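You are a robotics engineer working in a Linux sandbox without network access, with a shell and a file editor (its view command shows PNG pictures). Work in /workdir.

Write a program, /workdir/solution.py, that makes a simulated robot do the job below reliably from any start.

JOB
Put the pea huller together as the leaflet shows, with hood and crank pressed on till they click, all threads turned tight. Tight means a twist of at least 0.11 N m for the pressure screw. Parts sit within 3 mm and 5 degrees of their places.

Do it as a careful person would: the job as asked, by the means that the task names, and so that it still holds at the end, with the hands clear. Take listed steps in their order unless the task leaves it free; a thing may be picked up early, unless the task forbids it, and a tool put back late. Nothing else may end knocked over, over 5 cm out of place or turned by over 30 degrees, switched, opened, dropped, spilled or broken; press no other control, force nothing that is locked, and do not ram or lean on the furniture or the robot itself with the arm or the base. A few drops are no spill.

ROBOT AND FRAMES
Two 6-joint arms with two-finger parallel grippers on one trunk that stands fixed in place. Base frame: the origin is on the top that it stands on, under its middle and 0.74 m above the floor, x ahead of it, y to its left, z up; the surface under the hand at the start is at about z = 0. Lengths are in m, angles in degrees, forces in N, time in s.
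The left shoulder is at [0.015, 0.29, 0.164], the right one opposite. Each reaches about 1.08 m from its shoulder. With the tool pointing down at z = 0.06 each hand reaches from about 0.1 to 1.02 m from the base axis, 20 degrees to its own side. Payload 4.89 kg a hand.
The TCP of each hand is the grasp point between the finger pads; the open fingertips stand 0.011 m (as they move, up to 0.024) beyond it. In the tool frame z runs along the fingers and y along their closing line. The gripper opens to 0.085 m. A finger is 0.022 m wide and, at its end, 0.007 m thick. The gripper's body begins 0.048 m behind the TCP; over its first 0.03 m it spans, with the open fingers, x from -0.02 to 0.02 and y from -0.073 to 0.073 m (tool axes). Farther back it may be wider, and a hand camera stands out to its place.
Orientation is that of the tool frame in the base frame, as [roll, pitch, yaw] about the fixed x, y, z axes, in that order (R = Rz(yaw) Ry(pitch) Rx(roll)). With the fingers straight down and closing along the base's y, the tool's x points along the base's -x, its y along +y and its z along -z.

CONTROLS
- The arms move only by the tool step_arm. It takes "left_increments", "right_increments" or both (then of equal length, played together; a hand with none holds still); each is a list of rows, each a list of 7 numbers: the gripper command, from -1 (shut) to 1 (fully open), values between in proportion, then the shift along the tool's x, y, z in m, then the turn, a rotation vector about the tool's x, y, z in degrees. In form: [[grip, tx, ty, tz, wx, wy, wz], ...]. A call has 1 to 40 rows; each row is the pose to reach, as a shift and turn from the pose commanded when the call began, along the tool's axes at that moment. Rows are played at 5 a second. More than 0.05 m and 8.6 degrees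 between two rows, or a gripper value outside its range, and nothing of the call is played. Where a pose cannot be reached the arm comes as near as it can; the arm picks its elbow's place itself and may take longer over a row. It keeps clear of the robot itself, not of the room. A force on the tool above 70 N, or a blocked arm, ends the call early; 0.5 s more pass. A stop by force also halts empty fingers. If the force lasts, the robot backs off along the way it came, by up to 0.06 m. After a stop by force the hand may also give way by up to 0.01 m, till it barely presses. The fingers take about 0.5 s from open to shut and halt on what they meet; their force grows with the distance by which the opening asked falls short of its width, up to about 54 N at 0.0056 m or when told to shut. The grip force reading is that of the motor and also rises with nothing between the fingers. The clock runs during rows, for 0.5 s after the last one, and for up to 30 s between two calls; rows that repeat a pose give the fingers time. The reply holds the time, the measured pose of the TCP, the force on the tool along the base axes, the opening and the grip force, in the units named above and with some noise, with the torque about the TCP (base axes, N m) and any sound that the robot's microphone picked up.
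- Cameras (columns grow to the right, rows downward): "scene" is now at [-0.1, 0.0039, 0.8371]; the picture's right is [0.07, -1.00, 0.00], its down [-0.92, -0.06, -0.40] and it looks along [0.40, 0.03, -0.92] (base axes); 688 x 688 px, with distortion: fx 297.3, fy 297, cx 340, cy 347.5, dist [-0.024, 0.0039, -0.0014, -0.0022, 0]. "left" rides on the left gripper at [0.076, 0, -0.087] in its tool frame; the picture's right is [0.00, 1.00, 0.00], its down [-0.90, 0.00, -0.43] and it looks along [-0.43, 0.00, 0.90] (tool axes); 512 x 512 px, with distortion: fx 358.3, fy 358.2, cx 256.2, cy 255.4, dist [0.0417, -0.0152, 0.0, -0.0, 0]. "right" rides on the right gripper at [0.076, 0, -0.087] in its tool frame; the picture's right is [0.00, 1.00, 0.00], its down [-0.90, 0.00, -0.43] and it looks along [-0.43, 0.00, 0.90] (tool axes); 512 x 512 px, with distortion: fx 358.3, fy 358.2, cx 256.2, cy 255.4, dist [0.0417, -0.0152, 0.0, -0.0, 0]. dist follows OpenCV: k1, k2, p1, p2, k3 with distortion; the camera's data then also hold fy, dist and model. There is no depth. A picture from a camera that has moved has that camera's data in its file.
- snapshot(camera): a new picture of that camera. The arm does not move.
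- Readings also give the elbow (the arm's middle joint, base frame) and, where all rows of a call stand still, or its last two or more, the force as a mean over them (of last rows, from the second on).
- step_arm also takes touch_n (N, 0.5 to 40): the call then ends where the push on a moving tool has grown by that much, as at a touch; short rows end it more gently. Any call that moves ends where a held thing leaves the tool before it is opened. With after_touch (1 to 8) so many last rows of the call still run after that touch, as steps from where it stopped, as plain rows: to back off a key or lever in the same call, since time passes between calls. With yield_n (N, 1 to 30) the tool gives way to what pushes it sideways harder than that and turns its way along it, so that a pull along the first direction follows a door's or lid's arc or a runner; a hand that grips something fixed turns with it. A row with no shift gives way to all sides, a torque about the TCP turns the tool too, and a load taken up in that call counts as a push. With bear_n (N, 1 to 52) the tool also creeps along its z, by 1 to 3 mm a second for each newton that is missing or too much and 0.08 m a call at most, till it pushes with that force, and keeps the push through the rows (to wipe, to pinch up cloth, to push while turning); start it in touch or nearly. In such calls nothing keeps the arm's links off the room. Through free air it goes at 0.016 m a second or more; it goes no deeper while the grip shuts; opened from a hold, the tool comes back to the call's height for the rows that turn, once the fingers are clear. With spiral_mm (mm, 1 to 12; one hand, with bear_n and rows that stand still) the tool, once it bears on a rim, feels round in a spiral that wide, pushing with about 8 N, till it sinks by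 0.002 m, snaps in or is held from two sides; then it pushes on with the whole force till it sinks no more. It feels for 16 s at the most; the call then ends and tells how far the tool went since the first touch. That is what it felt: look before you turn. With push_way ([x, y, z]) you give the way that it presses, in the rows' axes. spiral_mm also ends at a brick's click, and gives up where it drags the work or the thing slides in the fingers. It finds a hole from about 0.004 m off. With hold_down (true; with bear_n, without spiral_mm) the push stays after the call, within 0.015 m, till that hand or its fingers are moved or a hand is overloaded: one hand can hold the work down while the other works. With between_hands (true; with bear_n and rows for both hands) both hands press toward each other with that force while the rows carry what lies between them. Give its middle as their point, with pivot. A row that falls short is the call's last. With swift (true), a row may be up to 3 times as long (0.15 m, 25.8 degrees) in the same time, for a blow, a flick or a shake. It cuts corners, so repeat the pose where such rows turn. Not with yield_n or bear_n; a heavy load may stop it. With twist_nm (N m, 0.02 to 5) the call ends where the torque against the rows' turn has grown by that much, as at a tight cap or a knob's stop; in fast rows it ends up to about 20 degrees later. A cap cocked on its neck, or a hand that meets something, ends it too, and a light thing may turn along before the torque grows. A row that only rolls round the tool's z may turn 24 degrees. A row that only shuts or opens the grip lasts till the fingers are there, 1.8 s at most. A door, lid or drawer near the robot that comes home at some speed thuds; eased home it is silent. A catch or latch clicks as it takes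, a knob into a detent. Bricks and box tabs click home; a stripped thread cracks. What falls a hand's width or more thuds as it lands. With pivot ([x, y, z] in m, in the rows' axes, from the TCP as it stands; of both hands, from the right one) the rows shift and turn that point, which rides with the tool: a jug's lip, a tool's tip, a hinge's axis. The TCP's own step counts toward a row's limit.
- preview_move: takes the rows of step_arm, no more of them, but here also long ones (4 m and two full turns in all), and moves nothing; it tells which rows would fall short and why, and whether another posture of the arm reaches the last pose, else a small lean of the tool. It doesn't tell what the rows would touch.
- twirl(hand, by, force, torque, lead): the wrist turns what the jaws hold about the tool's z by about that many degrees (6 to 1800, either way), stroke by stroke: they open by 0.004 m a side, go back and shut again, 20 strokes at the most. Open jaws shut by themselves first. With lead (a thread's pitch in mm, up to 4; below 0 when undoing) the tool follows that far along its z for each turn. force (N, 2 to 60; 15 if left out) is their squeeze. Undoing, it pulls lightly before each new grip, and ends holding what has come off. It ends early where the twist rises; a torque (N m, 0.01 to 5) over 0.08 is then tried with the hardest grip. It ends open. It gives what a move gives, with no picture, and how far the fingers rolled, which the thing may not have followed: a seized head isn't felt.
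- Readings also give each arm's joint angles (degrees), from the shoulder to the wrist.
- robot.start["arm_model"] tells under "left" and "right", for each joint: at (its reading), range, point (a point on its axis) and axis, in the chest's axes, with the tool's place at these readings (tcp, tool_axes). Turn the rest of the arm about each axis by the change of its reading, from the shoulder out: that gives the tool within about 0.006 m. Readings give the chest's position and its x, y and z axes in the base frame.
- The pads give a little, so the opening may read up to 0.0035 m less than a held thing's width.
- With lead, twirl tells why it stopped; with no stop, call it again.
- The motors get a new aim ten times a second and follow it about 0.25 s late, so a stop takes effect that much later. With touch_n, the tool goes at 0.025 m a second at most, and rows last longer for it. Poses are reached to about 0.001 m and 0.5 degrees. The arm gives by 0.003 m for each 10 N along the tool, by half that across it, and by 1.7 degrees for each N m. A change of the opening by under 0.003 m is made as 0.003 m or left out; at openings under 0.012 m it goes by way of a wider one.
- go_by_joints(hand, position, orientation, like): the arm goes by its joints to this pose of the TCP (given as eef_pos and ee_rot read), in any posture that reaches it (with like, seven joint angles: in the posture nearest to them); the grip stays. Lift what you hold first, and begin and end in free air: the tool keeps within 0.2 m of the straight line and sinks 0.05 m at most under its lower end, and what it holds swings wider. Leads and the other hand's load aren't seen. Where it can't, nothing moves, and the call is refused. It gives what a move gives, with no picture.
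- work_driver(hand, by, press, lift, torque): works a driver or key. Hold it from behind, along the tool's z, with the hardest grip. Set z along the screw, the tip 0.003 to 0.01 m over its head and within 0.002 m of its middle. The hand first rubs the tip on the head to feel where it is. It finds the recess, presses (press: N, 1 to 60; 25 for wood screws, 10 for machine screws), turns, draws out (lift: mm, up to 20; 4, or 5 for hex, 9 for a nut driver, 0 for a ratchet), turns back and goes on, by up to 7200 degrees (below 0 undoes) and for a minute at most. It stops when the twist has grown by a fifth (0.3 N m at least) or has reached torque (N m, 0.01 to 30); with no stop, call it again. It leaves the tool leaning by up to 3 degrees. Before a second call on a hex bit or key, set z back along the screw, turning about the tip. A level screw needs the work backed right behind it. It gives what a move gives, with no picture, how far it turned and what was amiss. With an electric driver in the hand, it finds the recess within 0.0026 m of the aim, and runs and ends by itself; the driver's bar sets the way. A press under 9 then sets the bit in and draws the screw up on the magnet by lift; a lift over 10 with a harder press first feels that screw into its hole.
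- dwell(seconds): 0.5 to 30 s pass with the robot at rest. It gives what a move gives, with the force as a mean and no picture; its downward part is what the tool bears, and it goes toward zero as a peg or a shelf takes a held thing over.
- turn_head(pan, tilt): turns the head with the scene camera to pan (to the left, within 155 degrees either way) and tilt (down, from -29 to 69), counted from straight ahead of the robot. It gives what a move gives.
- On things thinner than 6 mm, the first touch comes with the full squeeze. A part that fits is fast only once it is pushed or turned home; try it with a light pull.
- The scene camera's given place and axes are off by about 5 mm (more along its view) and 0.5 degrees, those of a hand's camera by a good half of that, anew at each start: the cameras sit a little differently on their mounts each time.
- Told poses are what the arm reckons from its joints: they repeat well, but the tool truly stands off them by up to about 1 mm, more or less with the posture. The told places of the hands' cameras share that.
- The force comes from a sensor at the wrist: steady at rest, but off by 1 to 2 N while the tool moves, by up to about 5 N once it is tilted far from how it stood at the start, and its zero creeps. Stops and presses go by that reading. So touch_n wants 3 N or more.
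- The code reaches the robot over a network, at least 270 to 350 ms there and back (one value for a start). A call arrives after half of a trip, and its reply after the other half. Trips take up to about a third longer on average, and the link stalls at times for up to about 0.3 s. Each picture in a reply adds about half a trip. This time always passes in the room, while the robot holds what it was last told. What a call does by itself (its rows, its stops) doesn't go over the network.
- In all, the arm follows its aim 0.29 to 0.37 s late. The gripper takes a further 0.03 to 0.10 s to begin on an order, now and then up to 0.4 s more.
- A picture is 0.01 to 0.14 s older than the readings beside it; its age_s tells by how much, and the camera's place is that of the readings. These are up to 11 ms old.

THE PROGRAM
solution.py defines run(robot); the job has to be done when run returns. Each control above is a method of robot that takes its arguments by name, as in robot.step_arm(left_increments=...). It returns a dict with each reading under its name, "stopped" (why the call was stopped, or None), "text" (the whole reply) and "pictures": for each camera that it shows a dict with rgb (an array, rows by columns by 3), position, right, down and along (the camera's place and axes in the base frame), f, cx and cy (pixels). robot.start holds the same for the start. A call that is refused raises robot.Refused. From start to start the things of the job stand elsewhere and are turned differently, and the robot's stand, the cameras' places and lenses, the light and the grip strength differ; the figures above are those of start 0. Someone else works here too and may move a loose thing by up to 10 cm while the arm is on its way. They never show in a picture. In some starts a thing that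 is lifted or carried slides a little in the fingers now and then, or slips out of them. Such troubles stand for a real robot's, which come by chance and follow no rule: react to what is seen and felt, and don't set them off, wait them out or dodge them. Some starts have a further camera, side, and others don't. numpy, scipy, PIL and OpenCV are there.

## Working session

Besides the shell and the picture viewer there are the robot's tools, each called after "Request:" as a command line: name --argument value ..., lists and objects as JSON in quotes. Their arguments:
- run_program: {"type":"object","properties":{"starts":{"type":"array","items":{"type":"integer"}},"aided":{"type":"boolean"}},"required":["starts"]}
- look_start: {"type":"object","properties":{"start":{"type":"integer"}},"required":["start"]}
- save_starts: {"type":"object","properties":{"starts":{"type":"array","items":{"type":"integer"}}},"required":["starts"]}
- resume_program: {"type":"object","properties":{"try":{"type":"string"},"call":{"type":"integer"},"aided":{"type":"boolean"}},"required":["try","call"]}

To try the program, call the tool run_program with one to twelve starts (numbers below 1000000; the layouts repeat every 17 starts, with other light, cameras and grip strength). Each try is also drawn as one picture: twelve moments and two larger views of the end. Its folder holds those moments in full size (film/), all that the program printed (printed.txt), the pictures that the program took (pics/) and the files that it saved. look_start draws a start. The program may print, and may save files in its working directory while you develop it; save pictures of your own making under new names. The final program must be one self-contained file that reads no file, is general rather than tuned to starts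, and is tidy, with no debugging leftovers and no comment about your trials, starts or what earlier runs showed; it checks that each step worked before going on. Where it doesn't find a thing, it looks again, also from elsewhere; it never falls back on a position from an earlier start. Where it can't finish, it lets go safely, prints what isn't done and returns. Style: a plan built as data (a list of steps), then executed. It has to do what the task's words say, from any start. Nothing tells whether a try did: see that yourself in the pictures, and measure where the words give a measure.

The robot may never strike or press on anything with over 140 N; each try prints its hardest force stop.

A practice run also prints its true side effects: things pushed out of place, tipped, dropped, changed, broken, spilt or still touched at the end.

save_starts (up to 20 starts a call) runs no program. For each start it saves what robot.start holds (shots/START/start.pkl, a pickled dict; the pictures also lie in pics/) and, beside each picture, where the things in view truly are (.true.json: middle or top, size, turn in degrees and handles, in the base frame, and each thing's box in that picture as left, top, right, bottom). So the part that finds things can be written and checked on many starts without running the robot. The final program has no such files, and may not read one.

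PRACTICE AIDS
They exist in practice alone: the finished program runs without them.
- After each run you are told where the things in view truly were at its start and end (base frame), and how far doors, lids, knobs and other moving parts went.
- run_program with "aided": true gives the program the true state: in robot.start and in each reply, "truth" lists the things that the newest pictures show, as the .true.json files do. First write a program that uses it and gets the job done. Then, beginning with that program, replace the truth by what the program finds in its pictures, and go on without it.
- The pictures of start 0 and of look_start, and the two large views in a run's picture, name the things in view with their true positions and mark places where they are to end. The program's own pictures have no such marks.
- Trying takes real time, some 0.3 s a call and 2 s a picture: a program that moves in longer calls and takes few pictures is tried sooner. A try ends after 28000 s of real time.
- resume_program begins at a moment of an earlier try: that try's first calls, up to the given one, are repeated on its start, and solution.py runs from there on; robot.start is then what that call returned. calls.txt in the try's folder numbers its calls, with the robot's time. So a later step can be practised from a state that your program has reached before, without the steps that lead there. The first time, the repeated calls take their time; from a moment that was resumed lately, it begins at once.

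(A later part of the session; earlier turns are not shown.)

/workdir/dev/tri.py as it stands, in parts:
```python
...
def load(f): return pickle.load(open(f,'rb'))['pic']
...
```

View /workdir/tmp/m.jpg

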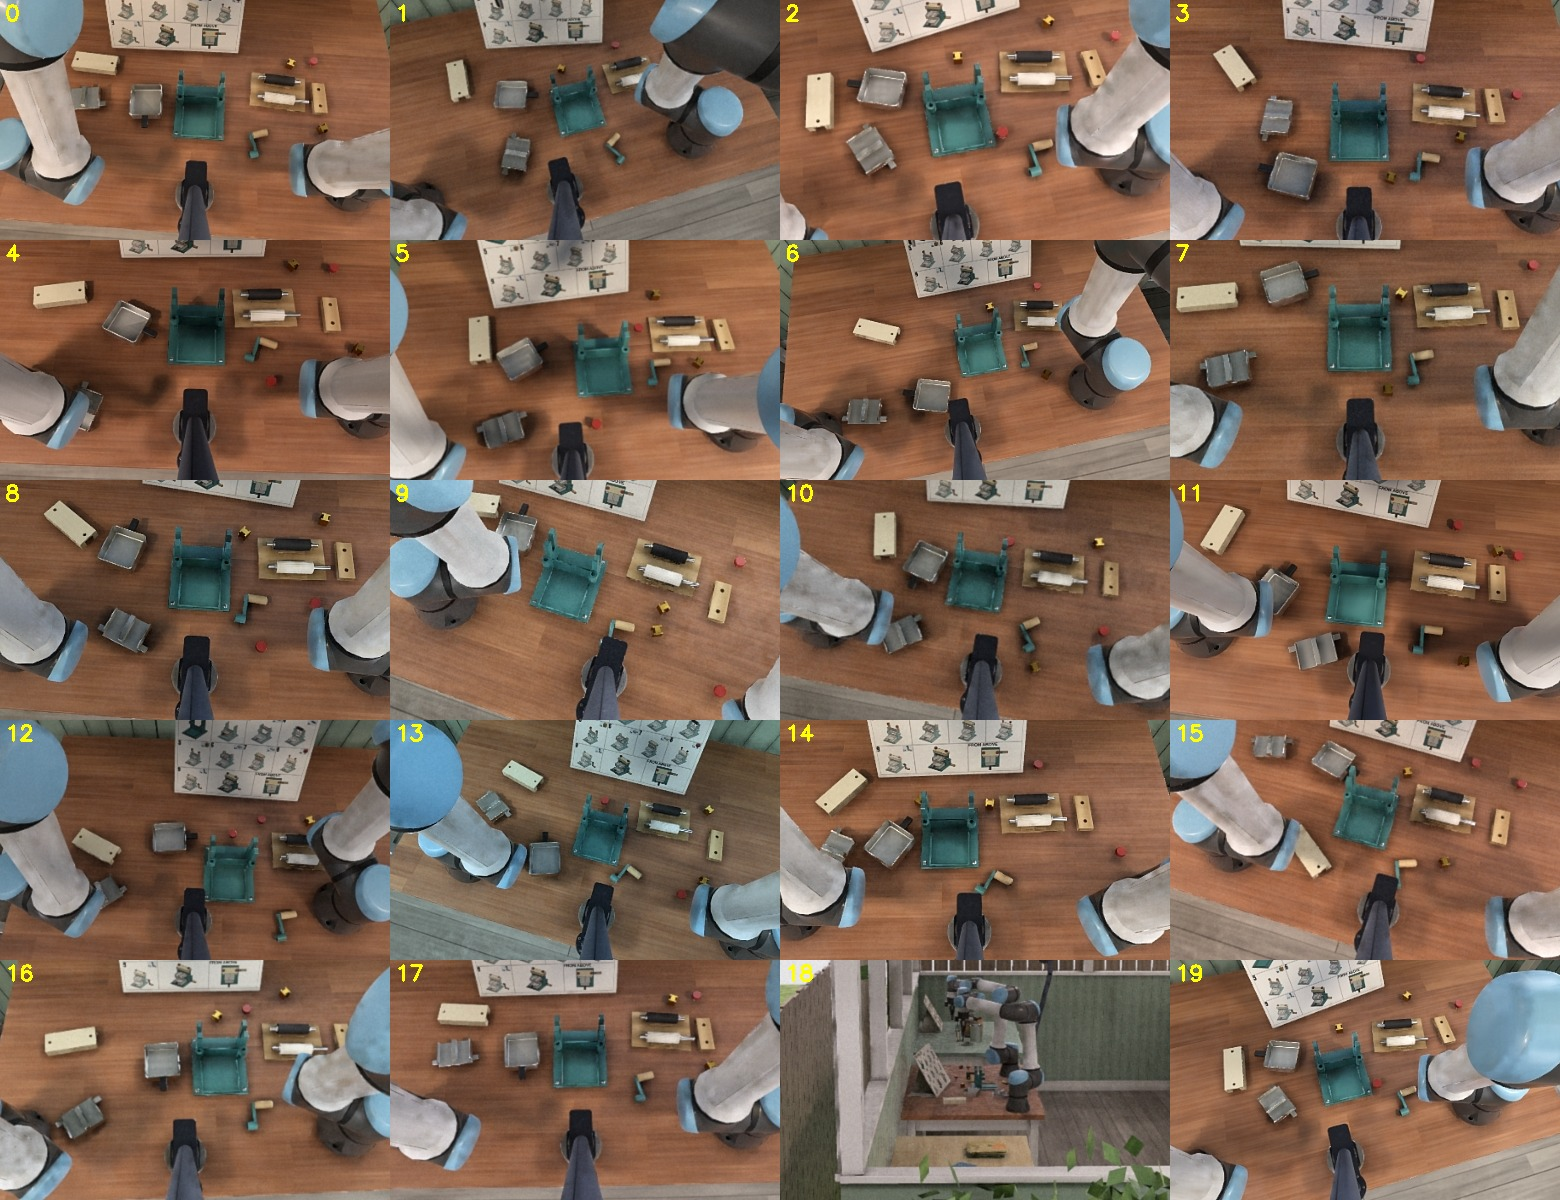

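View /workdir/tmp/n.jpg

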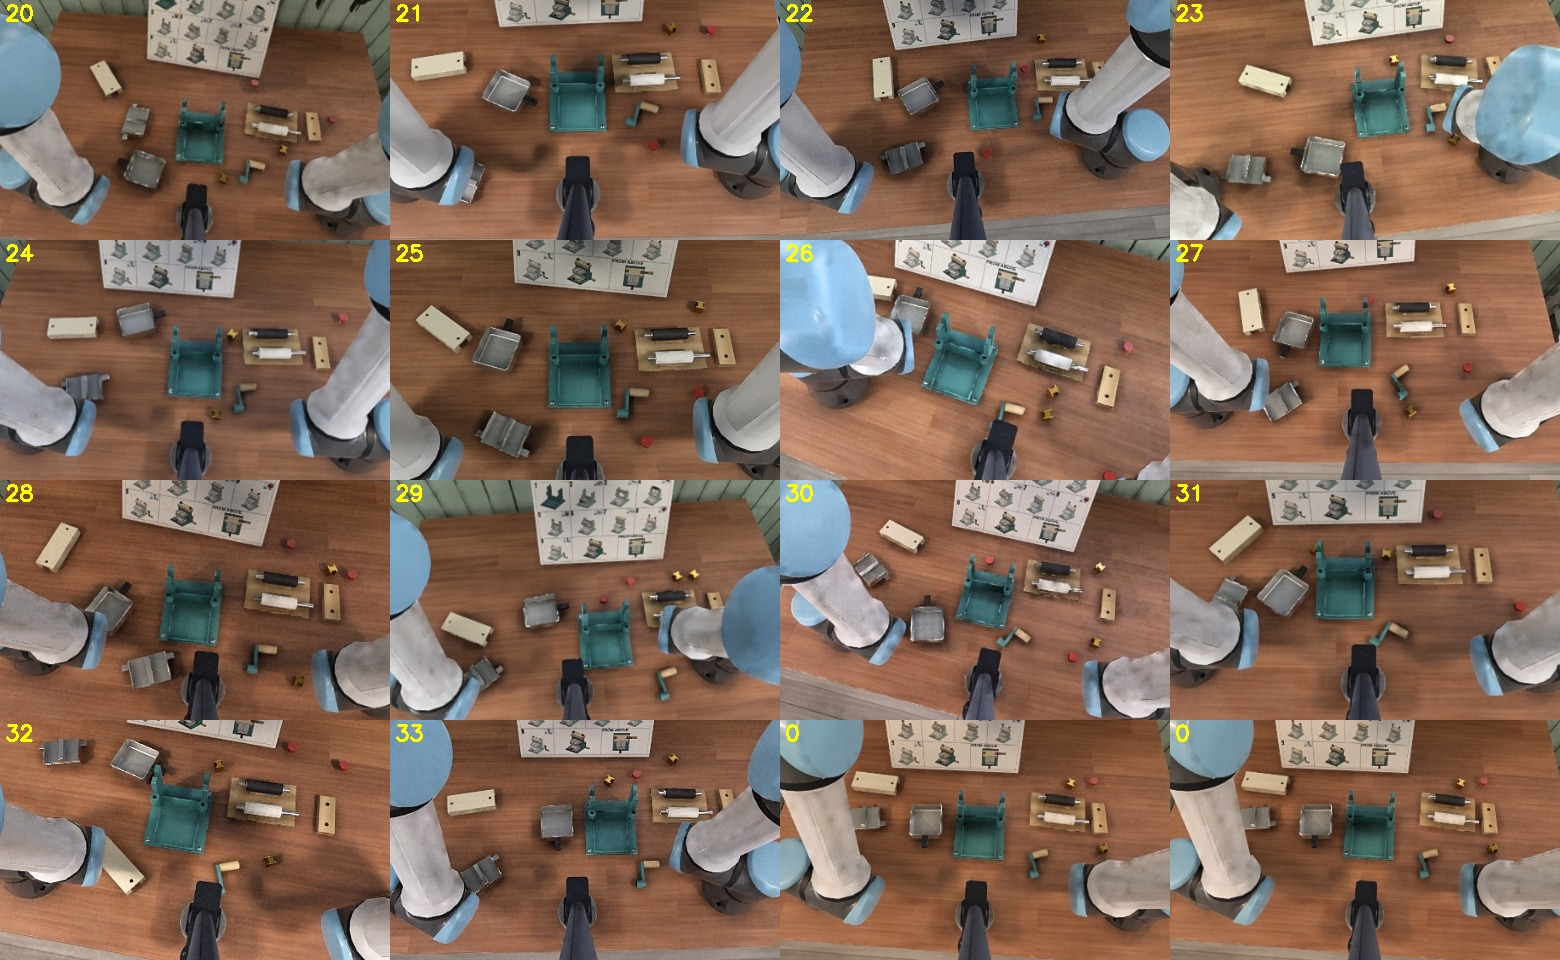

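```bash
cd /workdir && python3 - <<'E'
import pickle,json,glob,numpy as np
np.set_printoptions(precision=3,suppress=True,linewidth=200)
for k in range(34):
    s=pickle.load(open(f'shots/{k}/start.pkl','rb'))
    P=s['pictures']
    print(k,[(c,np.array(P[c]['position'])) for c in P if c in('scene','side')],s['left_eef_pos'],s['left_ee_rot'],s['right_eef_pos'],s['right_ee_rot'],s.get('head pan, tilt'),np.array(s['arm_model']['left'][0]['point']) if isinstance(s['arm_model']['left'],list) else '', P['left']['rgb'].shape, round(P['left']['f']))
print(s['arm_model']['left'])
E
python3 dev/mont.py shots/18/pics/000_scene.png shots/18/pics/000_side.png shots/20/pics/000_side.png -o tmp/m.jpg --noflip -s 0.75
```

```text
0 [('scene', array([-0.1  ,  0.004,  0.837]))] [0.6216, 0.0825, 0.3014] [180.0, 0.0, -180.0] [0.489, -0.2767, 0.3933] [-179.9, 0.0, 180.0] [3.8, 66.6]  (512, 512, 3) 358
1 [('scene', array([-0.102, -0.015,  0.837])), ('side', array([1.343, 1.752, 1.578]))] [0.3882, -0.0117, 0.3629] [-180.0, 0.0, 180.0] [0.4192, -0.6054, 0.3429] [-179.9, 0.1, 180.0] [-14.9, 66.8]  (512, 512, 3) 358
2 [('scene', array([-0.101, -0.011,  0.837]))] [0.5605, -0.0074, 0.3334] [-180.0, 0.0, -180.0] [0.5605, -0.4136, 0.3838] [180.0, 0.0, -180.0] [-10.8, 66.4]  (512, 512, 3) 358
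3 [('scene', array([-0.097,  0.   ,  0.84 ]))] [0.4725, 0.0424, 0.4007] [-179.9, 0.1, 180.0] [0.5427, -0.3327, 0.3907] [-180.0, 0.0, -180.0] [0.2, 64.2]  (512, 512, 3) 358
4 [('scene', array([-0.103,  0.002,  0.835]))] [0.4633, 0.1031, 0.3705] [-180.0, 0.0, 180.0] [0.4718, -0.302, 0.3579] [-180.0, 0.0, 180.0] [1.5, 68.8]  (512, 512, 3) 358
5 [('scene', array([-0.097, -0.006,  0.84 ]))] [0.5595, 0.0413, 0.326] [180.0, 0.0, -180.0] [0.445, -0.3404, 0.3507] [179.9, 0.0, -180.0] [-5.1, 63.8]  (512, 512, 3) 358
6 [('scene', array([-0.101, -0.011,  0.837])), ('side', array([1.732, 2.319, 1.608]))] [0.3876, -0.0092, 0.3617] [180.0, -0.1, 180.0] [0.3013, -0.7742, 0.3242] [179.8, 0.0, -180.0] [-10.6, 66.7]  (512, 512, 3) 358
7 [('scene', array([-0.103, -0.001,  0.835]))] [0.4549, 0.1362, 0.4002] [180.0, 0.0, -180.0] [0.6537, -0.2813, 0.2715] [-180.0, 0.0, -179.9] [-0.6, 68.8]  (512, 512, 3) 358
8 [('scene', array([-0.103,  0.003,  0.835]))] [0.538, 0.1591, 0.3437] [-179.9, 0.1, -180.0] [0.6187, -0.3147, 0.3585] [-180.0, 0.0, -179.9] [3.3, 68.8]  (512, 512, 3) 358
9 [('scene', array([-0.106,  0.018,  0.835]))] [0.4947, 0.4799, 0.3275] [-180.0, 0.0, -180.0] [0.5609, 0.0254, 0.3217] [180.0, 0.1, 180.0] [18.2, 68.8]  (512, 512, 3) 358
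10 [('scene', array([-0.104,  0.01 ,  0.835]))] [0.4885, 0.2757, 0.4025] [-180.0, 0.0, 180.0] [0.5332, -0.1745, 0.356] [180.0, 0.0, -180.0] [10.3, 68.8]  (512, 512, 3) 358
11 [('scene', array([-0.103,  0.006,  0.835]))] [0.5134, 0.3431, 0.3049] [-180.0, 0.0, 180.0] [0.5448, -0.1341, 0.3145] [180.0, 0.0, -180.0] [6.5, 68.8]  (512, 512, 3) 358
12 [('scene', array([-0.098,  0.003,  0.839])), ('side', array([1.45 , 1.94 , 1.577]))] [0.5572, 0.0677, 0.3838] [180.0, 0.0, -179.9] [0.3553, -0.7456, 0.3298] [180.0, 0.0, 180.0] [2.6, 64.9]  (512, 512, 3) 358
13 [('scene', array([-0.101,  0.017,  0.838]))] [0.5092, 0.236, 0.3171] [-180.0, 0.0, -179.9] [0.5491, -0.296, 0.31] [179.9, 0.0, -179.9] [16.0, 65.7]  (512, 512, 3) 358
14 [('scene', array([-0.099, -0.   ,  0.838]))] [0.5889, 0.2663, 0.378] [-179.9, 0.0, 179.9] [0.4606, -0.1186, 0.3761] [-180.0, 0.0, 179.9] [-0.1, 65.7]  (512, 512, 3) 358
15 [('scene', array([-0.105,  0.016,  0.835]))] [0.5433, 0.289, 0.3399] [180.0, 0.0, -180.0] [0.5305, -0.1824, 0.3434] [-180.0, 0.0, 180.0] [16.1, 68.8]  (512, 512, 3) 358
16 [('scene', array([-0.1  , -0.002,  0.836]))] [0.3884, -0.0068, 0.3671] [-179.9, 0.0, -180.0] [0.4693, -0.4781, 0.3498] [-180.0, 0.0, -180.0] [-1.8, 67.1]  (512, 512, 3) 358
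17 [('scene', array([-0.103, -0.001,  0.835]))] [0.4597, 0.1197, 0.3747] [-180.0, 0.0, -179.9] [0.5726, -0.2998, 0.3961] [-180.0, 0.0, -180.0] [-0.8, 68.8]  (512, 512, 3) 358
18 [('scene', array([0.424, 5.671, 1.574])), ('side', array([-1.471,  7.932,  1.574]))] [0.3884, -0.02, 0.3782] [180.0, 0.0, -179.9] [0.4618, -0.6325, 0.368] [-179.9, 0.1, -179.9] None  (512, 512, 3) 358
19 [('scene', array([-0.102, -0.016,  0.837]))] [0.471, 0.0591, 0.3979] [180.0, 0.0, -179.9] [0.4681, -0.4171, 0.2998] [-179.9, 0.1, -180.0] [-15.0, 66.7]  (512, 512, 3) 358
20 [('scene', array([-0.094,  0.005,  0.842])), ('side', array([1.19 , 3.842, 1.576]))] [0.549, 0.1153, 0.3003] [180.0, 0.0, -179.9] [0.5385, -0.3382, 0.311] [180.0, 0.0, -179.9] [4.6, 62.0]  (512, 512, 3) 358
21 [('scene', array([-0.102, -0.   ,  0.835]))] [0.5746, 0.1741, 0.3094] [180.0, -0.1, 179.9] [0.6123, -0.3917, 0.3106] [180.0, 0.0, 179.9] [-0.4, 68.2]  (512, 512, 3) 358
22 [('scene', array([-0.101, -0.004,  0.836]))] [0.5533, 0.0924, 0.3189] [-180.0, 0.0, -179.9] [0.5625, -0.5055, 0.3112] [-180.0, 0.0, -180.0] [-4.3, 67.3]  (512, 512, 3) 358
23 [('scene', array([-0.101, -0.007,  0.837]))] [0.3842, -0.0574, 0.3247] [-180.0, 0.0, -179.9] [0.3946, -0.4605, 0.4054] [179.9, 0.0, -179.8] [-6.9, 67.0]  (512, 512, 3) 358
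24 [('scene', array([-0.097,  0.004,  0.84 ]))] [0.5187, 0.2133, 0.3722] [-180.0, 0.0, -180.0] [0.6528, -0.282, 0.2725] [180.0, 0.0, 180.0] [3.2, 64.4]  (512, 512, 3) 358
25 [('scene', array([-0.096, -0.   ,  0.84 ]))] [0.5497, 0.1157, 0.3107] [179.9, 0.1, 180.0] [0.5904, -0.3132, 0.3495] [180.0, 0.0, -180.0] [-0.3, 63.6]  (512, 512, 3) 358
26 [('scene', array([-0.102,  0.02 ,  0.838]))] [0.4343, 0.4557, 0.3117] [179.9, 0.1, 179.8] [0.5605, -0.0248, 0.3253] [-180.0, 0.1, 180.0] [19.1, 65.9]  (512, 512, 3) 358
27 [('scene', array([-0.102,  0.   ,  0.835]))] [0.5899, 0.309, 0.376] [-179.9, 0.0, 180.0] [0.4686, -0.0756, 0.3846] [179.9, 0.1, -179.9] [0.1, 68.5]  (512, 512, 3) 358
28 [('scene', array([-0.1  ,  0.008,  0.837]))] [0.489, 0.2742, 0.3194] [180.0, 0.1, -180.0] [0.5208, -0.2092, 0.328] [179.9, 0.0, 179.9] [7.2, 66.3]  (512, 512, 3) 358
29 [('scene', array([-0.096, -0.005,  0.84 ]))] [0.5597, 0.0388, 0.3606] [-180.0, 0.1, 180.0] [0.4439, -0.3955, 0.3705] [-179.9, 0.0, -180.0] [-4.6, 63.6]  (512, 512, 3) 358
30 [('scene', array([-0.1  ,  0.015,  0.838]))] [0.5331, 0.1751, 0.3801] [180.0, 0.0, 180.0] [0.52, -0.21, 0.342] [180.0, 0.0, 180.0] [14.3, 65.4]  (512, 512, 3) 358
31 [('scene', array([-0.101,  0.001,  0.836]))] [0.5227, 0.3053, 0.3021] [-180.0, 0.0, 180.0] [0.5304, -0.1829, 0.3666] [179.9, 0.0, 180.0] [1.1, 67.3]  (512, 512, 3) 358
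32 [('scene', array([-0.104,  0.01 ,  0.835]))] [0.4665, 0.3117, 0.3983] [-180.0, -0.1, -180.0] [0.4606, -0.1148, 0.3934] [-180.0, 0.1, -180.0] [9.7, 68.8]  (512, 512, 3) 358
33 [('scene', array([-0.1  , -0.001,  0.834]))] [0.5612, 0.0057, 0.36] [-180.0, 0.1, 180.0] [0.5275, -0.4613, 0.3644] [-180.0, 0.0, 180.0] [-1.0, 67.1]  (512, 512, 3) 358
{'at': [27.71, 20.11, 0.0, 64.21, 84.36, 90.03, 27.69], 'range': [[-170.0, 170.0], [-95.0, 112.0], [0.0, 0.0], [2.0, 164.0], [-66.0, 273.0], [-170.0, 170.0], [-175.0, 175.0]], 'point': [[0.06, 0.42, 0.0], [-0.0042, 0.2978, 0.0], [-0.0042, 0.2978, 0.0], [0.1861, 0.3458, 0.3991], [0.5315, 0.1645, 0.4379], [0.4724, 0.052, 0.4379], [0.561, 0.0055, 0.338]], 'axis': [[0.0, 0.0, -1.0], [0.465, 0.8853, 0.0], [0.0, 0.0, 0.0], [0.465, 0.8853, 0.0], [-0.465, -0.8853, 0.0], [0.8853, -0.465, 0.0008], [-0.0009, -0.0001, 1.0]], 'slides': [False, False, False, False, False, False, False], 'tcp': [0.5612, 0.0055, 0.1959], 'tool_axes': [[-1.0, 0.0004, -0.0009], [0.0004, 1.0, 0.0001], [0.0009, 0.0001, -1.0]]}
```

View /workdir/tmp/m.jpg

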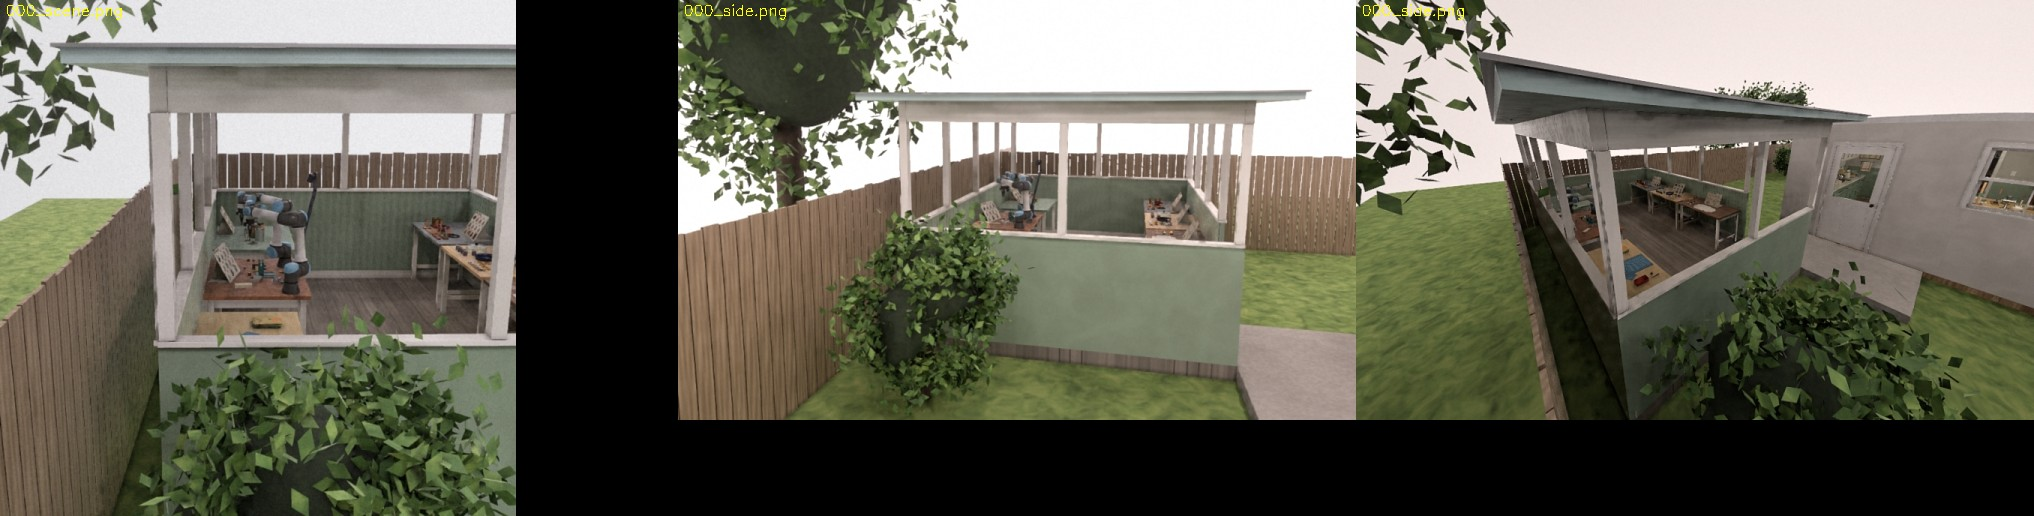

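```bash
cd /workdir && python3 - <<'E'
import pickle,json,glob,numpy as np
short={'pea pan':'pan','white drive roller':'W','black rubber roller':'K','bearing block':'b','feed chute':'ch','huller hood':'hd','pressure screw':'s','huller crank':'cr','huller leaflet':'lf','roller rest':'rr','screw holder':'sh'}
for L in range(17):
  for k in (L,L+17):
    th={}
    for f in glob.glob(f'shots/{k}/pics/*.true.json'):
        for t in json.load(open(f))['things']: th[(t['name'],tuple(t['centre']))]=t
    print(k,' '.join(f"{short.get(n,n)}({c[0]*1000:.0f},{c[1]*1000:.0f}"+(f",{t['yaw']:.0f})" if short.get(n) in('pan','ch','hd','cr','lf','rr','sh','b') else ')') for (n,c),t in sorted(th.items(),key=lambda x:list(short).index(x[0][0]) if x[0][0] in short else 99) if short.get(n)!='K'))
E
```

```text
0 pan(246,160,-86) W(299,-250) b(213,-363,111) b(428,-282,-21) ch(262,349,98) hd(392,342,86) s(441,-356) cr(159,-176,15) lf(560,96,-89) rr(332,-240,-94) sh(315,-365,0)
17 pan(246,161,-86) W(300,-249) b(213,-363,111) b(428,-282,-21) ch(262,349,98) hd(391,343,86) s(441,-356) cr(159,-176,15) lf(560,96,-89)
1 pan(330,78,-16) W(288,-322) b(393,-84,57) b(402,-594,31) ch(141,117,-23) hd(444,262,2) s(436,-292) s(350,-576) cr(80,-186,33) lf(609,-70,-102) sh(315,-465,0)
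18 pan(330,78,-16) W(288,-322) b(393,-84,57) b(402,-594,31) ch(141,117,-23) hd(444,263,2) s(436,-292) s(351,-576) lf(609,-69,-102) sh(315,-465,0)
2 pan(358,135,160) W(305,-269) b(406,-78,-5) b(471,-335,-57) ch(199,158,-154) hd(351,272,177) s(186,-144) s(392,-496) cr(114,-220,5) lf(604,-54,-80) sh(315,-415,0)
19 pan(358,135,160) W(305,-269) b(406,-78,-5) b(471,-335,-57) ch(199,158,-154) hd(351,272,177) s(186,-144) s(392,-496) cr(114,-220,5) lf(604,-53,-80) rr(339,-262,-100) sh(315,-415,0)
3 pan(125,176,167) W(288,-239) b(116,-77,162) b(221,-260,-19) ch(274,214,-4) hd(434,352,38) s(460,-174) s(343,-428) cr(144,-164,-9) lf(617,3,-96) sh(315,-365,0)
20 pan(125,176,167) W(288,-239) b(116,-77,162) b(221,-260,-19) ch(274,214,-4) hd(434,352,38) s(460,-174) s(343,-428) cr(144,-164,-9) lf(617,3,-96) rr(321,-231,-96) sh(315,-365,0)
4 pan(260,168,-25) W(302,-198) b(465,-271,-55) b(212,-423,64) ch(37,272,-18) hd(353,382,99) s(459,-386) s(118,-188) cr(203,-170,-18) lf(592,21,-88) rr(333,-185,-87) sh(315,-365,0)
21 pan(260,168,-25) W(302,-198) b(465,-271,-55) ch(37,272,-18) hd(353,382,99) s(459,-386) s(118,-188) cr(203,-170,-18) lf(592,21,-88) sh(315,-365,0)
5 pan(286,110,28) W(300,-348) b(466,-290,-3) b(230,-367,135) ch(89,168,-75) hd(354,242,5) s(352,-217) s(83,-66) cr(216,-255,0) lf(577,5,-86) rr(332,-338,-93) sh(315,-465,0)
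22 pan(286,110,28) W(300,-348) b(466,-290,-3) ch(89,168,-75) hd(354,242,5) s(352,-217) s(83,-66) cr(216,-254,0) lf(577,6,-86) rr(333,-338,-93) sh(315,-465,0)
6 pan(122,89,163) W(298,-330) b(387,-162,-173) b(119,-283,137) ch(107,271,79) hd(369,225,65) s(440,-346) s(368,-563) cr(194,-251,2) lf(587,-129,-88) sh(315,-465,0)
23 pan(122,89,163) W(298,-330) b(387,-162,-173) b(119,-283,137) ch(107,271,79) hd(369,225,65) s(440,-346) s(368,-563) cr(194,-251,2) lf(587,-129,-88) rr(332,-324,-102) sh(315,-465,0)
7 pan(391,165,20) W(301,-237) b(354,-104,55) b(113,-62,-2) ch(167,296,-76) hd(355,372,-85) s(433,-445) cr(169,-140,10) lf(603,97,-92) rr(332,-224,-87) sh(315,-365,0)
24 pan(391,165,20) W(301,-237) b(354,-104,55) b(113,-62,-2) ch(167,296,-76) hd(355,372,-85) s(433,-445) cr(169,-140,10) lf(603,97,-92) rr(332,-224,-87) sh(315,-365,0)
8 pan(324,196,73) W(283,-243) b(373,-107,49) b(430,-319,166) ch(96,163,67) hd(372,349,-127) s(78,-148) s(191,-279) cr(171,-127,-6) lf(592,-42,-97)
25 pan(324,196,73) W(283,-243) b(373,-107,49) b(430,-319,166) ch(96,163,67) hd(372,349,-127) s(78,-148) s(191,-279) cr(171,-127,-6) lf(592,-42,-97) rr(315,-230,-88) sh(315,-365,0)
9 pan(297,325,93) W(284,-78) b(143,-87,25) b(203,-88,134) hd(331,470,-80) s(381,-241) s(53,-252) cr(105,-2,5) lf(522,229,-89) rr(316,-66,-90)
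26 pan(297,325,93) W(284,-78) b(143,-87,25) b(203,-88,134) hd(331,470,-80) s(381,-241) s(53,-252) cr(105,-2,5) lf(522,229,-89) rr(316,-66,-90)
10 pan(248,205,-106) W(283,-170) b(416,-275,16) b(34,-129,-147) ch(58,217,-55) hd(335,339,15) s(156,-296) s(373,-21) cr(119,-116,34) lf(603,50,-83) rr(315,-157,-88) sh(315,-315,0)
27 pan(248,205,-106) W(283,-170) b(416,-275,16) b(34,-129,-147) ch(58,217,-55) hd(335,339,15) s(156,-296) s(373,-21) cr(119,-116,34) lf(603,50,-83) rr(315,-157,-88)
11 pan(188,253,64) W(246,-185) b(356,-317,111) b(48,-225,86) ch(33,131,-68) hd(344,449,-14) s(346,-370) s(424,-206) cr(92,-139,-1) lf(539,70,-97) rr(278,-175,-93)
28 pan(188,253,64) W(246,-185) b(356,-317,111) b(48,-225,86) ch(33,131,-68) hd(344,449,-14) s(346,-370) s(424,-206) cr(92,-139,-1) lf(539,70,-97) rr(278,-175,-93) sh(265,-315,0)
12 pan(248,67,7) W(198,-333) b(331,-361,-159) b(331,-418,-150) ch(63,262,127) hd(210,309,-115) s(325,-205) s(271,-111) cr(3,-261,11) lf(514,-129,-92) sh(215,-465,0)
29 pan(248,67,7) W(198,-333) b(331,-361,-159) b(331,-418,-150) ch(63,262,127) hd(210,309,-115) s(325,-205) s(271,-111) cr(3,-261,11) lf(514,-129,-92) rr(230,-322,-91) sh(215,-465,0)
13 pan(137,200,108) W(329,-154) b(431,-278,53) b(183,-284,-11) ch(246,420,-122) hd(395,372,73) s(370,66) s(126,-225) cr(137,-58,-25) lf(579,13,-91) rr(361,-141,-87) sh(315,-315,0)
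30 pan(137,200,108) W(329,-155) b(430,-279,53) b(183,-285,-11) ch(246,420,-122) hd(395,372,73) s(370,66) s(125,-225) cr(137,-59,-25) lf(579,13,-91) rr(361,-141,-87) sh(315,-315,0)
14 pan(238,193,56) W(287,-186) b(351,134,144) b(338,-58,-97) ch(203,347,-22) hd(383,353,140) s(195,-392) s(466,-203) cr(114,-62,-31) lf(541,53,-88) rr(319,-172,-88) sh(315,-315,0)
31 pan(238,193,56) W(287,-186) b(351,134,144) b(338,-58,-97) ch(203,347,-22) hd(383,353,140) s(195,-392) s(466,-203) cr(114,-62,-31) lf(541,53,-88) rr(319,-172,-88) sh(315,-315,0)
15 pan(375,222,-16) W(297,-115) b(169,-133,-153) b(405,23,23) ch(377,439,-74) hd(99,222,53) s(460,-302) s(493,-164) cr(112,-39,19) lf(599,85,-92) rr(328,-102,-89) sh(315,-265,0)
32 pan(375,222,-16) W(297,-115) b(169,-133,-153) b(405,23,23) ch(377,439,-74) hd(99,222,53) s(460,-302) s(493,-164) cr(112,-39,19) lf(599,85,-92) rr(328,-102,-89) sh(315,-265,0)
16 pan(238,56,-87) W(284,-327) b(398,-102,-37) b(474,-314,123) ch(105,261,-56) hd(331,315,99) s(417,-191) cr(102,-198,1) lf(596,-33,-90) rr(316,-317,-92) sh(315,-465,0)
33 pan(238,56,-87) W(284,-327) b(398,-102,-37) b(474,-314,123) ch(105,261,-56) hd(331,315,99) s(417,-191) cr(102,-198,1) lf(596,-33,-90) rr(316,-317,-92) sh(315,-465,0)
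```

```bash
cd /workdir && python3 dev/mont.py runs/004_start0/grip{6,0,1,3,5}.png runs/007_start0/under0.png -o tmp/m.jpg -c 3 -g 2.2 --noflip; ls runs/004_start0 | grep png | tr '\n' ' '; cat dev/e3.py | head -40
```

```text
ch00.png ch01.png ch02.png ch03.png ch04.png ch05.png ch06.png ch07.png film.png grip0.png grip1.png grip2.png grip3.png grip4.png grip5.png grip6.png lf00.png lf01.png lf02.png lf03.png lf04.png lf05.png lf06.png lf07.png lf08.png lf09.png lf10.png lf11.png rf00.png rf01.png rf02.png rf03.png rf04.png rf05.png rf06.png rf07.png rf08.png rf09.png rf10.png rf11.png scene.png def orbit(b, h, name, c, views):
    for k, (yaw, pitch, dist, u, v) in enumerate(views):
        R = rz(yaw) @ ry(pitch) @ DOWN
        p = look_pose(c, R, dist, (u, v))
        b.move(h, p, R, hold=3)
        b.snap(h, f'{name}{k:02d}')

def prev(b, h, p, R):
    p0, R0 = b.pose(h)
    row = [1.0, *(R0.T @ (np.array(p) - p0)), *Rot.from_matrix(R0.T @ R).as_rotvec(degrees=True)]
    r = b.r.preview_move(**{h + '_increments': [[float(v) for v in row]]})
    print('PREV', h, p, {k: v for k, v in r.items() if k != 'pictures'})

def run(robot):
    b = Bot(robot)
    b.move('left', [0.35, 0.25, 0.30], DOWN)
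    prev(b, 'left', [0.3, 0.2, 0.05], DOWN)
    prev(b, 'left', [0.037, 0.272, 0.03], DOWN)
    prev(b, 'left', [0.22, 0.33, 0.03], DOWN)
    prev(b, 'left', [0.03, 0.0, 0.03], DOWN)
    prev(b, 'left', [0.35, 0.25, 0.30], rz(170) @ DOWN)
    prev(b, 'right', [0.037, 0.272, 0.03], DOWN)
    b.move('right', [0.35, -0.6, 0.3], DOWN)
    F = [0.255, 0, 0.06]
    VV = [(0, 0, 0.45, 0, -0.3), (0, 0, 0.35, 0.4, -0.4), (0, 0, 0.35, -0.4, -0.4), (0, 5, 0.24, 0, -0.3), (0, -10, 0.22, 0, -0.3), (-90, 0, 0.24, 0, -0.3), (-90, -30, 0.25, 0, -0.3), (-90, 0, 0.4, 0, -0.3), (0, 0, 0.3, 0, -0.3), (90, 0, 0.25, 0, -0.3), (90, 0, 0.4, 0, -0.3), (0, 0, 0.3, 0, 0.1)]
    orbit(b, 'left', 'lf', F, VV)
    b.move('left', [0.3, 0.2, 0.3], DOWN)
    b.move('left', [0.35, 0.6, 0.3], rz(30) @ DOWN)
    b.move('left', [0.15, 0.85, 0.35], rz(80) @ DOWN)
    b.move('right', [0.35, -0.2, 0.3], DOWN)
    orbit(b, 'right', 'rf', F, VV)
    for k, g in enumerate((0.5, 0, -0.3, -0.5, -0.75, -1, 1)):
        b.move('right', g=g, hold=4); b.snap('right', f'grip{k}')
    b.move('right', [0.26, 0.2, 0.3], DOWN)
    T = {t['name']: np.array(t['centre']) for t in robot.start['truth']}
    orbit(b, 'right', 'ch', T['feed chute'], [(90, 10, 0.2, 0, -0.3), (90, -35, 0.2, 0, -0.3), (90, -50, 0.2, 0, -0.3), (135, -40, 0.2, 0, -0.3), (170, -35, 0.2, 0, -0.3), (90, 0, 0.25, 0, -0.3), (45, -40, 0.2, 0, -0.3), (0, -30, 0.2, 0, -0.3)])
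    b.move('right', [0.26, 0.2, 0.3], DOWN)
    b.move('right', [0.35, -0.6, 0.3], DOWN)
    b.move('right', [0.15, -0.85, 0.35], rz(-80) @ DOWN)
    b.snap('scene', 'scene')
```

View /workdir/tmp/m.jpg

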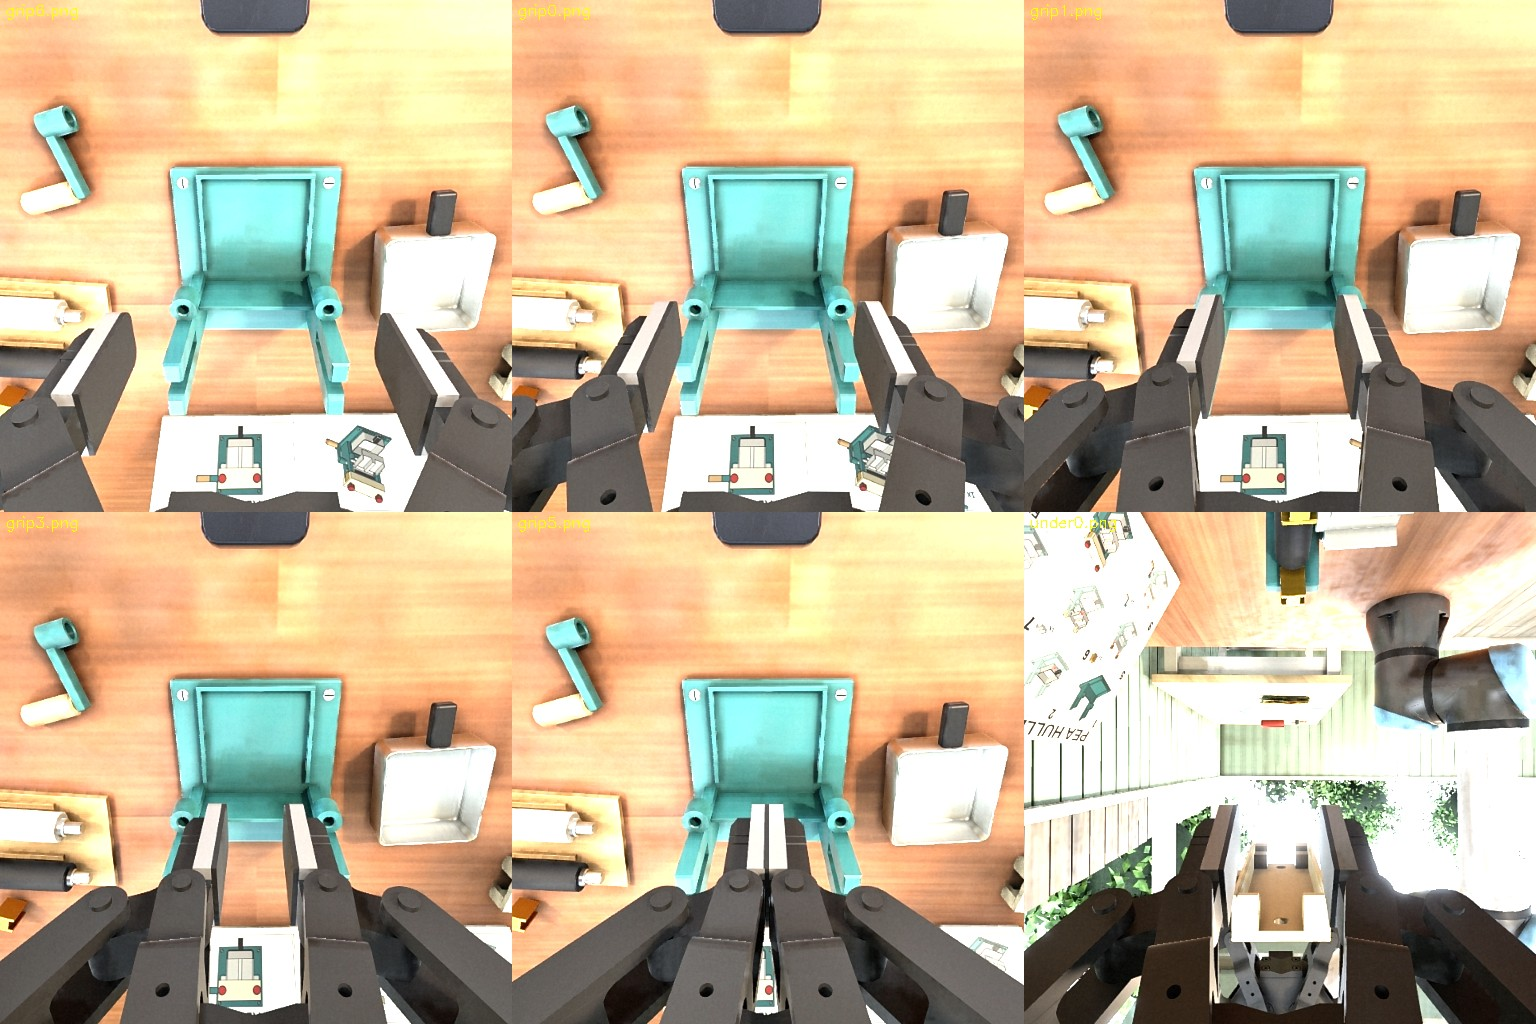

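```bash
cd /workdir && python3 - <<'E'
import pickle
for f in ('left','right'):
    d,T,m=pickle.load(open(f'dev/frame_{f}.fit','rb')); print({k:round(float(v),1) for k,v in d.items()})
E
cd dev && python3 f_parts.py 2>&1 | grep -v '^pose' | sed "s/+-[0-9.]*//g; s/'//g"; cd ..; python3 - <<'E'
import cv2,numpy as np
ims=[]
for f,(x,y) in (('runs/003_start0/small01.png',(340,180)),('runs/003_start0/small02.png',None or (256,200)),('runs/003_start0/small03.png',(256,200)),('runs/003_start0/holder01.png',(200,350))):
    i=cv2.imread(f); ims.append(cv2.resize(np.clip(i[::-1,::-1]*1.3,0,255).astype(np.uint8),None,fx=1.5,fy=1.5,interpolation=cv2.INTER_CUBIC))
cv2.imwrite('tmp/m.jpg',np.hstack(ims[1:3]))
E
```

```text
{'bx0': -127.3, 'bx1': 44.8, 'by': 74.7, 'bz': 8.2, 'py0': 51.1, 'py1': 63.1, 'px': 23.8, 'sw': 6.4, 'sb': 75.1, 'ch': 132.0, 'top': 136.4, 'cx': 1.5, 'cy': 1.5, 'sx': -34.0, 'sy': 57.0, 'sr': 10.6, 'sz0': 66.9, 'sz1': 86.2, 'hr': 4.0, 'rx0': -123.2, 'rx1': -119.5, 'ry0': 47.6, 'ry1': 51.5, 'rz': 13.6, 'rxe': -30.3, 'wx0': -16.2, 'wx1': -12.2, 'wz': 54.5, 'scx': -114.9, 'scy': 64.1, 'scr': 5.1, 'scx2': 35.5}
{'bx0': -127.6, 'bx1': 45.3, 'by': 74.9, 'bz': 6.0, 'py0': 51.0, 'py1': 63.2, 'px': 23.8, 'sw': 6.6, 'sb': 73.7, 'ch': 132.0, 'top': 134.8, 'cx': 1.5, 'cy': 1.5, 'sx': -33.8, 'sy': 57.0, 'sr': 10.5, 'sz0': 65.5, 'sz1': 85.2, 'hr': 4.0, 'rx0': -123.1, 'rx1': -119.3, 'ry0': 47.6, 'ry1': 51.5, 'rz': 12.5, 'rxe': -30.2, 'wx0': -15.9, 'wx1': -12.0, 'wz': 53.4, 'scx': -114.8, 'scy': 64.3, 'scr': 5.0, 'scx2': 36.1}
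pan
{x: 50.07, y: 46.15, x0: 48.13, y0: 44.48, r: 7.71, h: 36.14, hx: -87.26, hy: 8.47, hz0: 23.77, hz1: 32.71}
hood
{x: 28.17, y: 70.21, h: 26.36, cz: 20.37, cx: 12.79, hy: 57.11, hr: 4.17}
chute
{x0: -55.80, x1: 15.01, y: 44.01, z0: 15.73, z1: 20.72, rx1: 7.95, ry: 5.71, rz: 36.25, kt: 1.78, kz: 0.39, wx1: 7.93, wy: 43.94, wz: 37.74, ex: 7.10, ey: 64.58, ez0: 18.21, ez1: 20.87, pr: 4.07, pz: 0.27}
white
{r: 15.13, y: 44.71, cr: 8.85, cy: 48.86, sr: 5.80, y0: -88.61, y1: 65.01}
black
{r: 14.86, y: 44.42, cr: 9.03, cy: 48.79, sr: 5.91, y0: -64.62, y1: 64.81}
block
{wx: 6.11, wy: 6.63, h: 29.23, x: 10.75, y: 10.35}
screw
{r: 12.91, z: 16.84, h: 26.56, sr: 3.71}
crank
{r: 10.09, l: 24.29, ax: 61.64, ay0: -24.25, ay1: -16.00, az: 5.90, hx: 54.91, hr: 10.16, hy0: -69.21, hy1: -25.04, br: 5.37}
```

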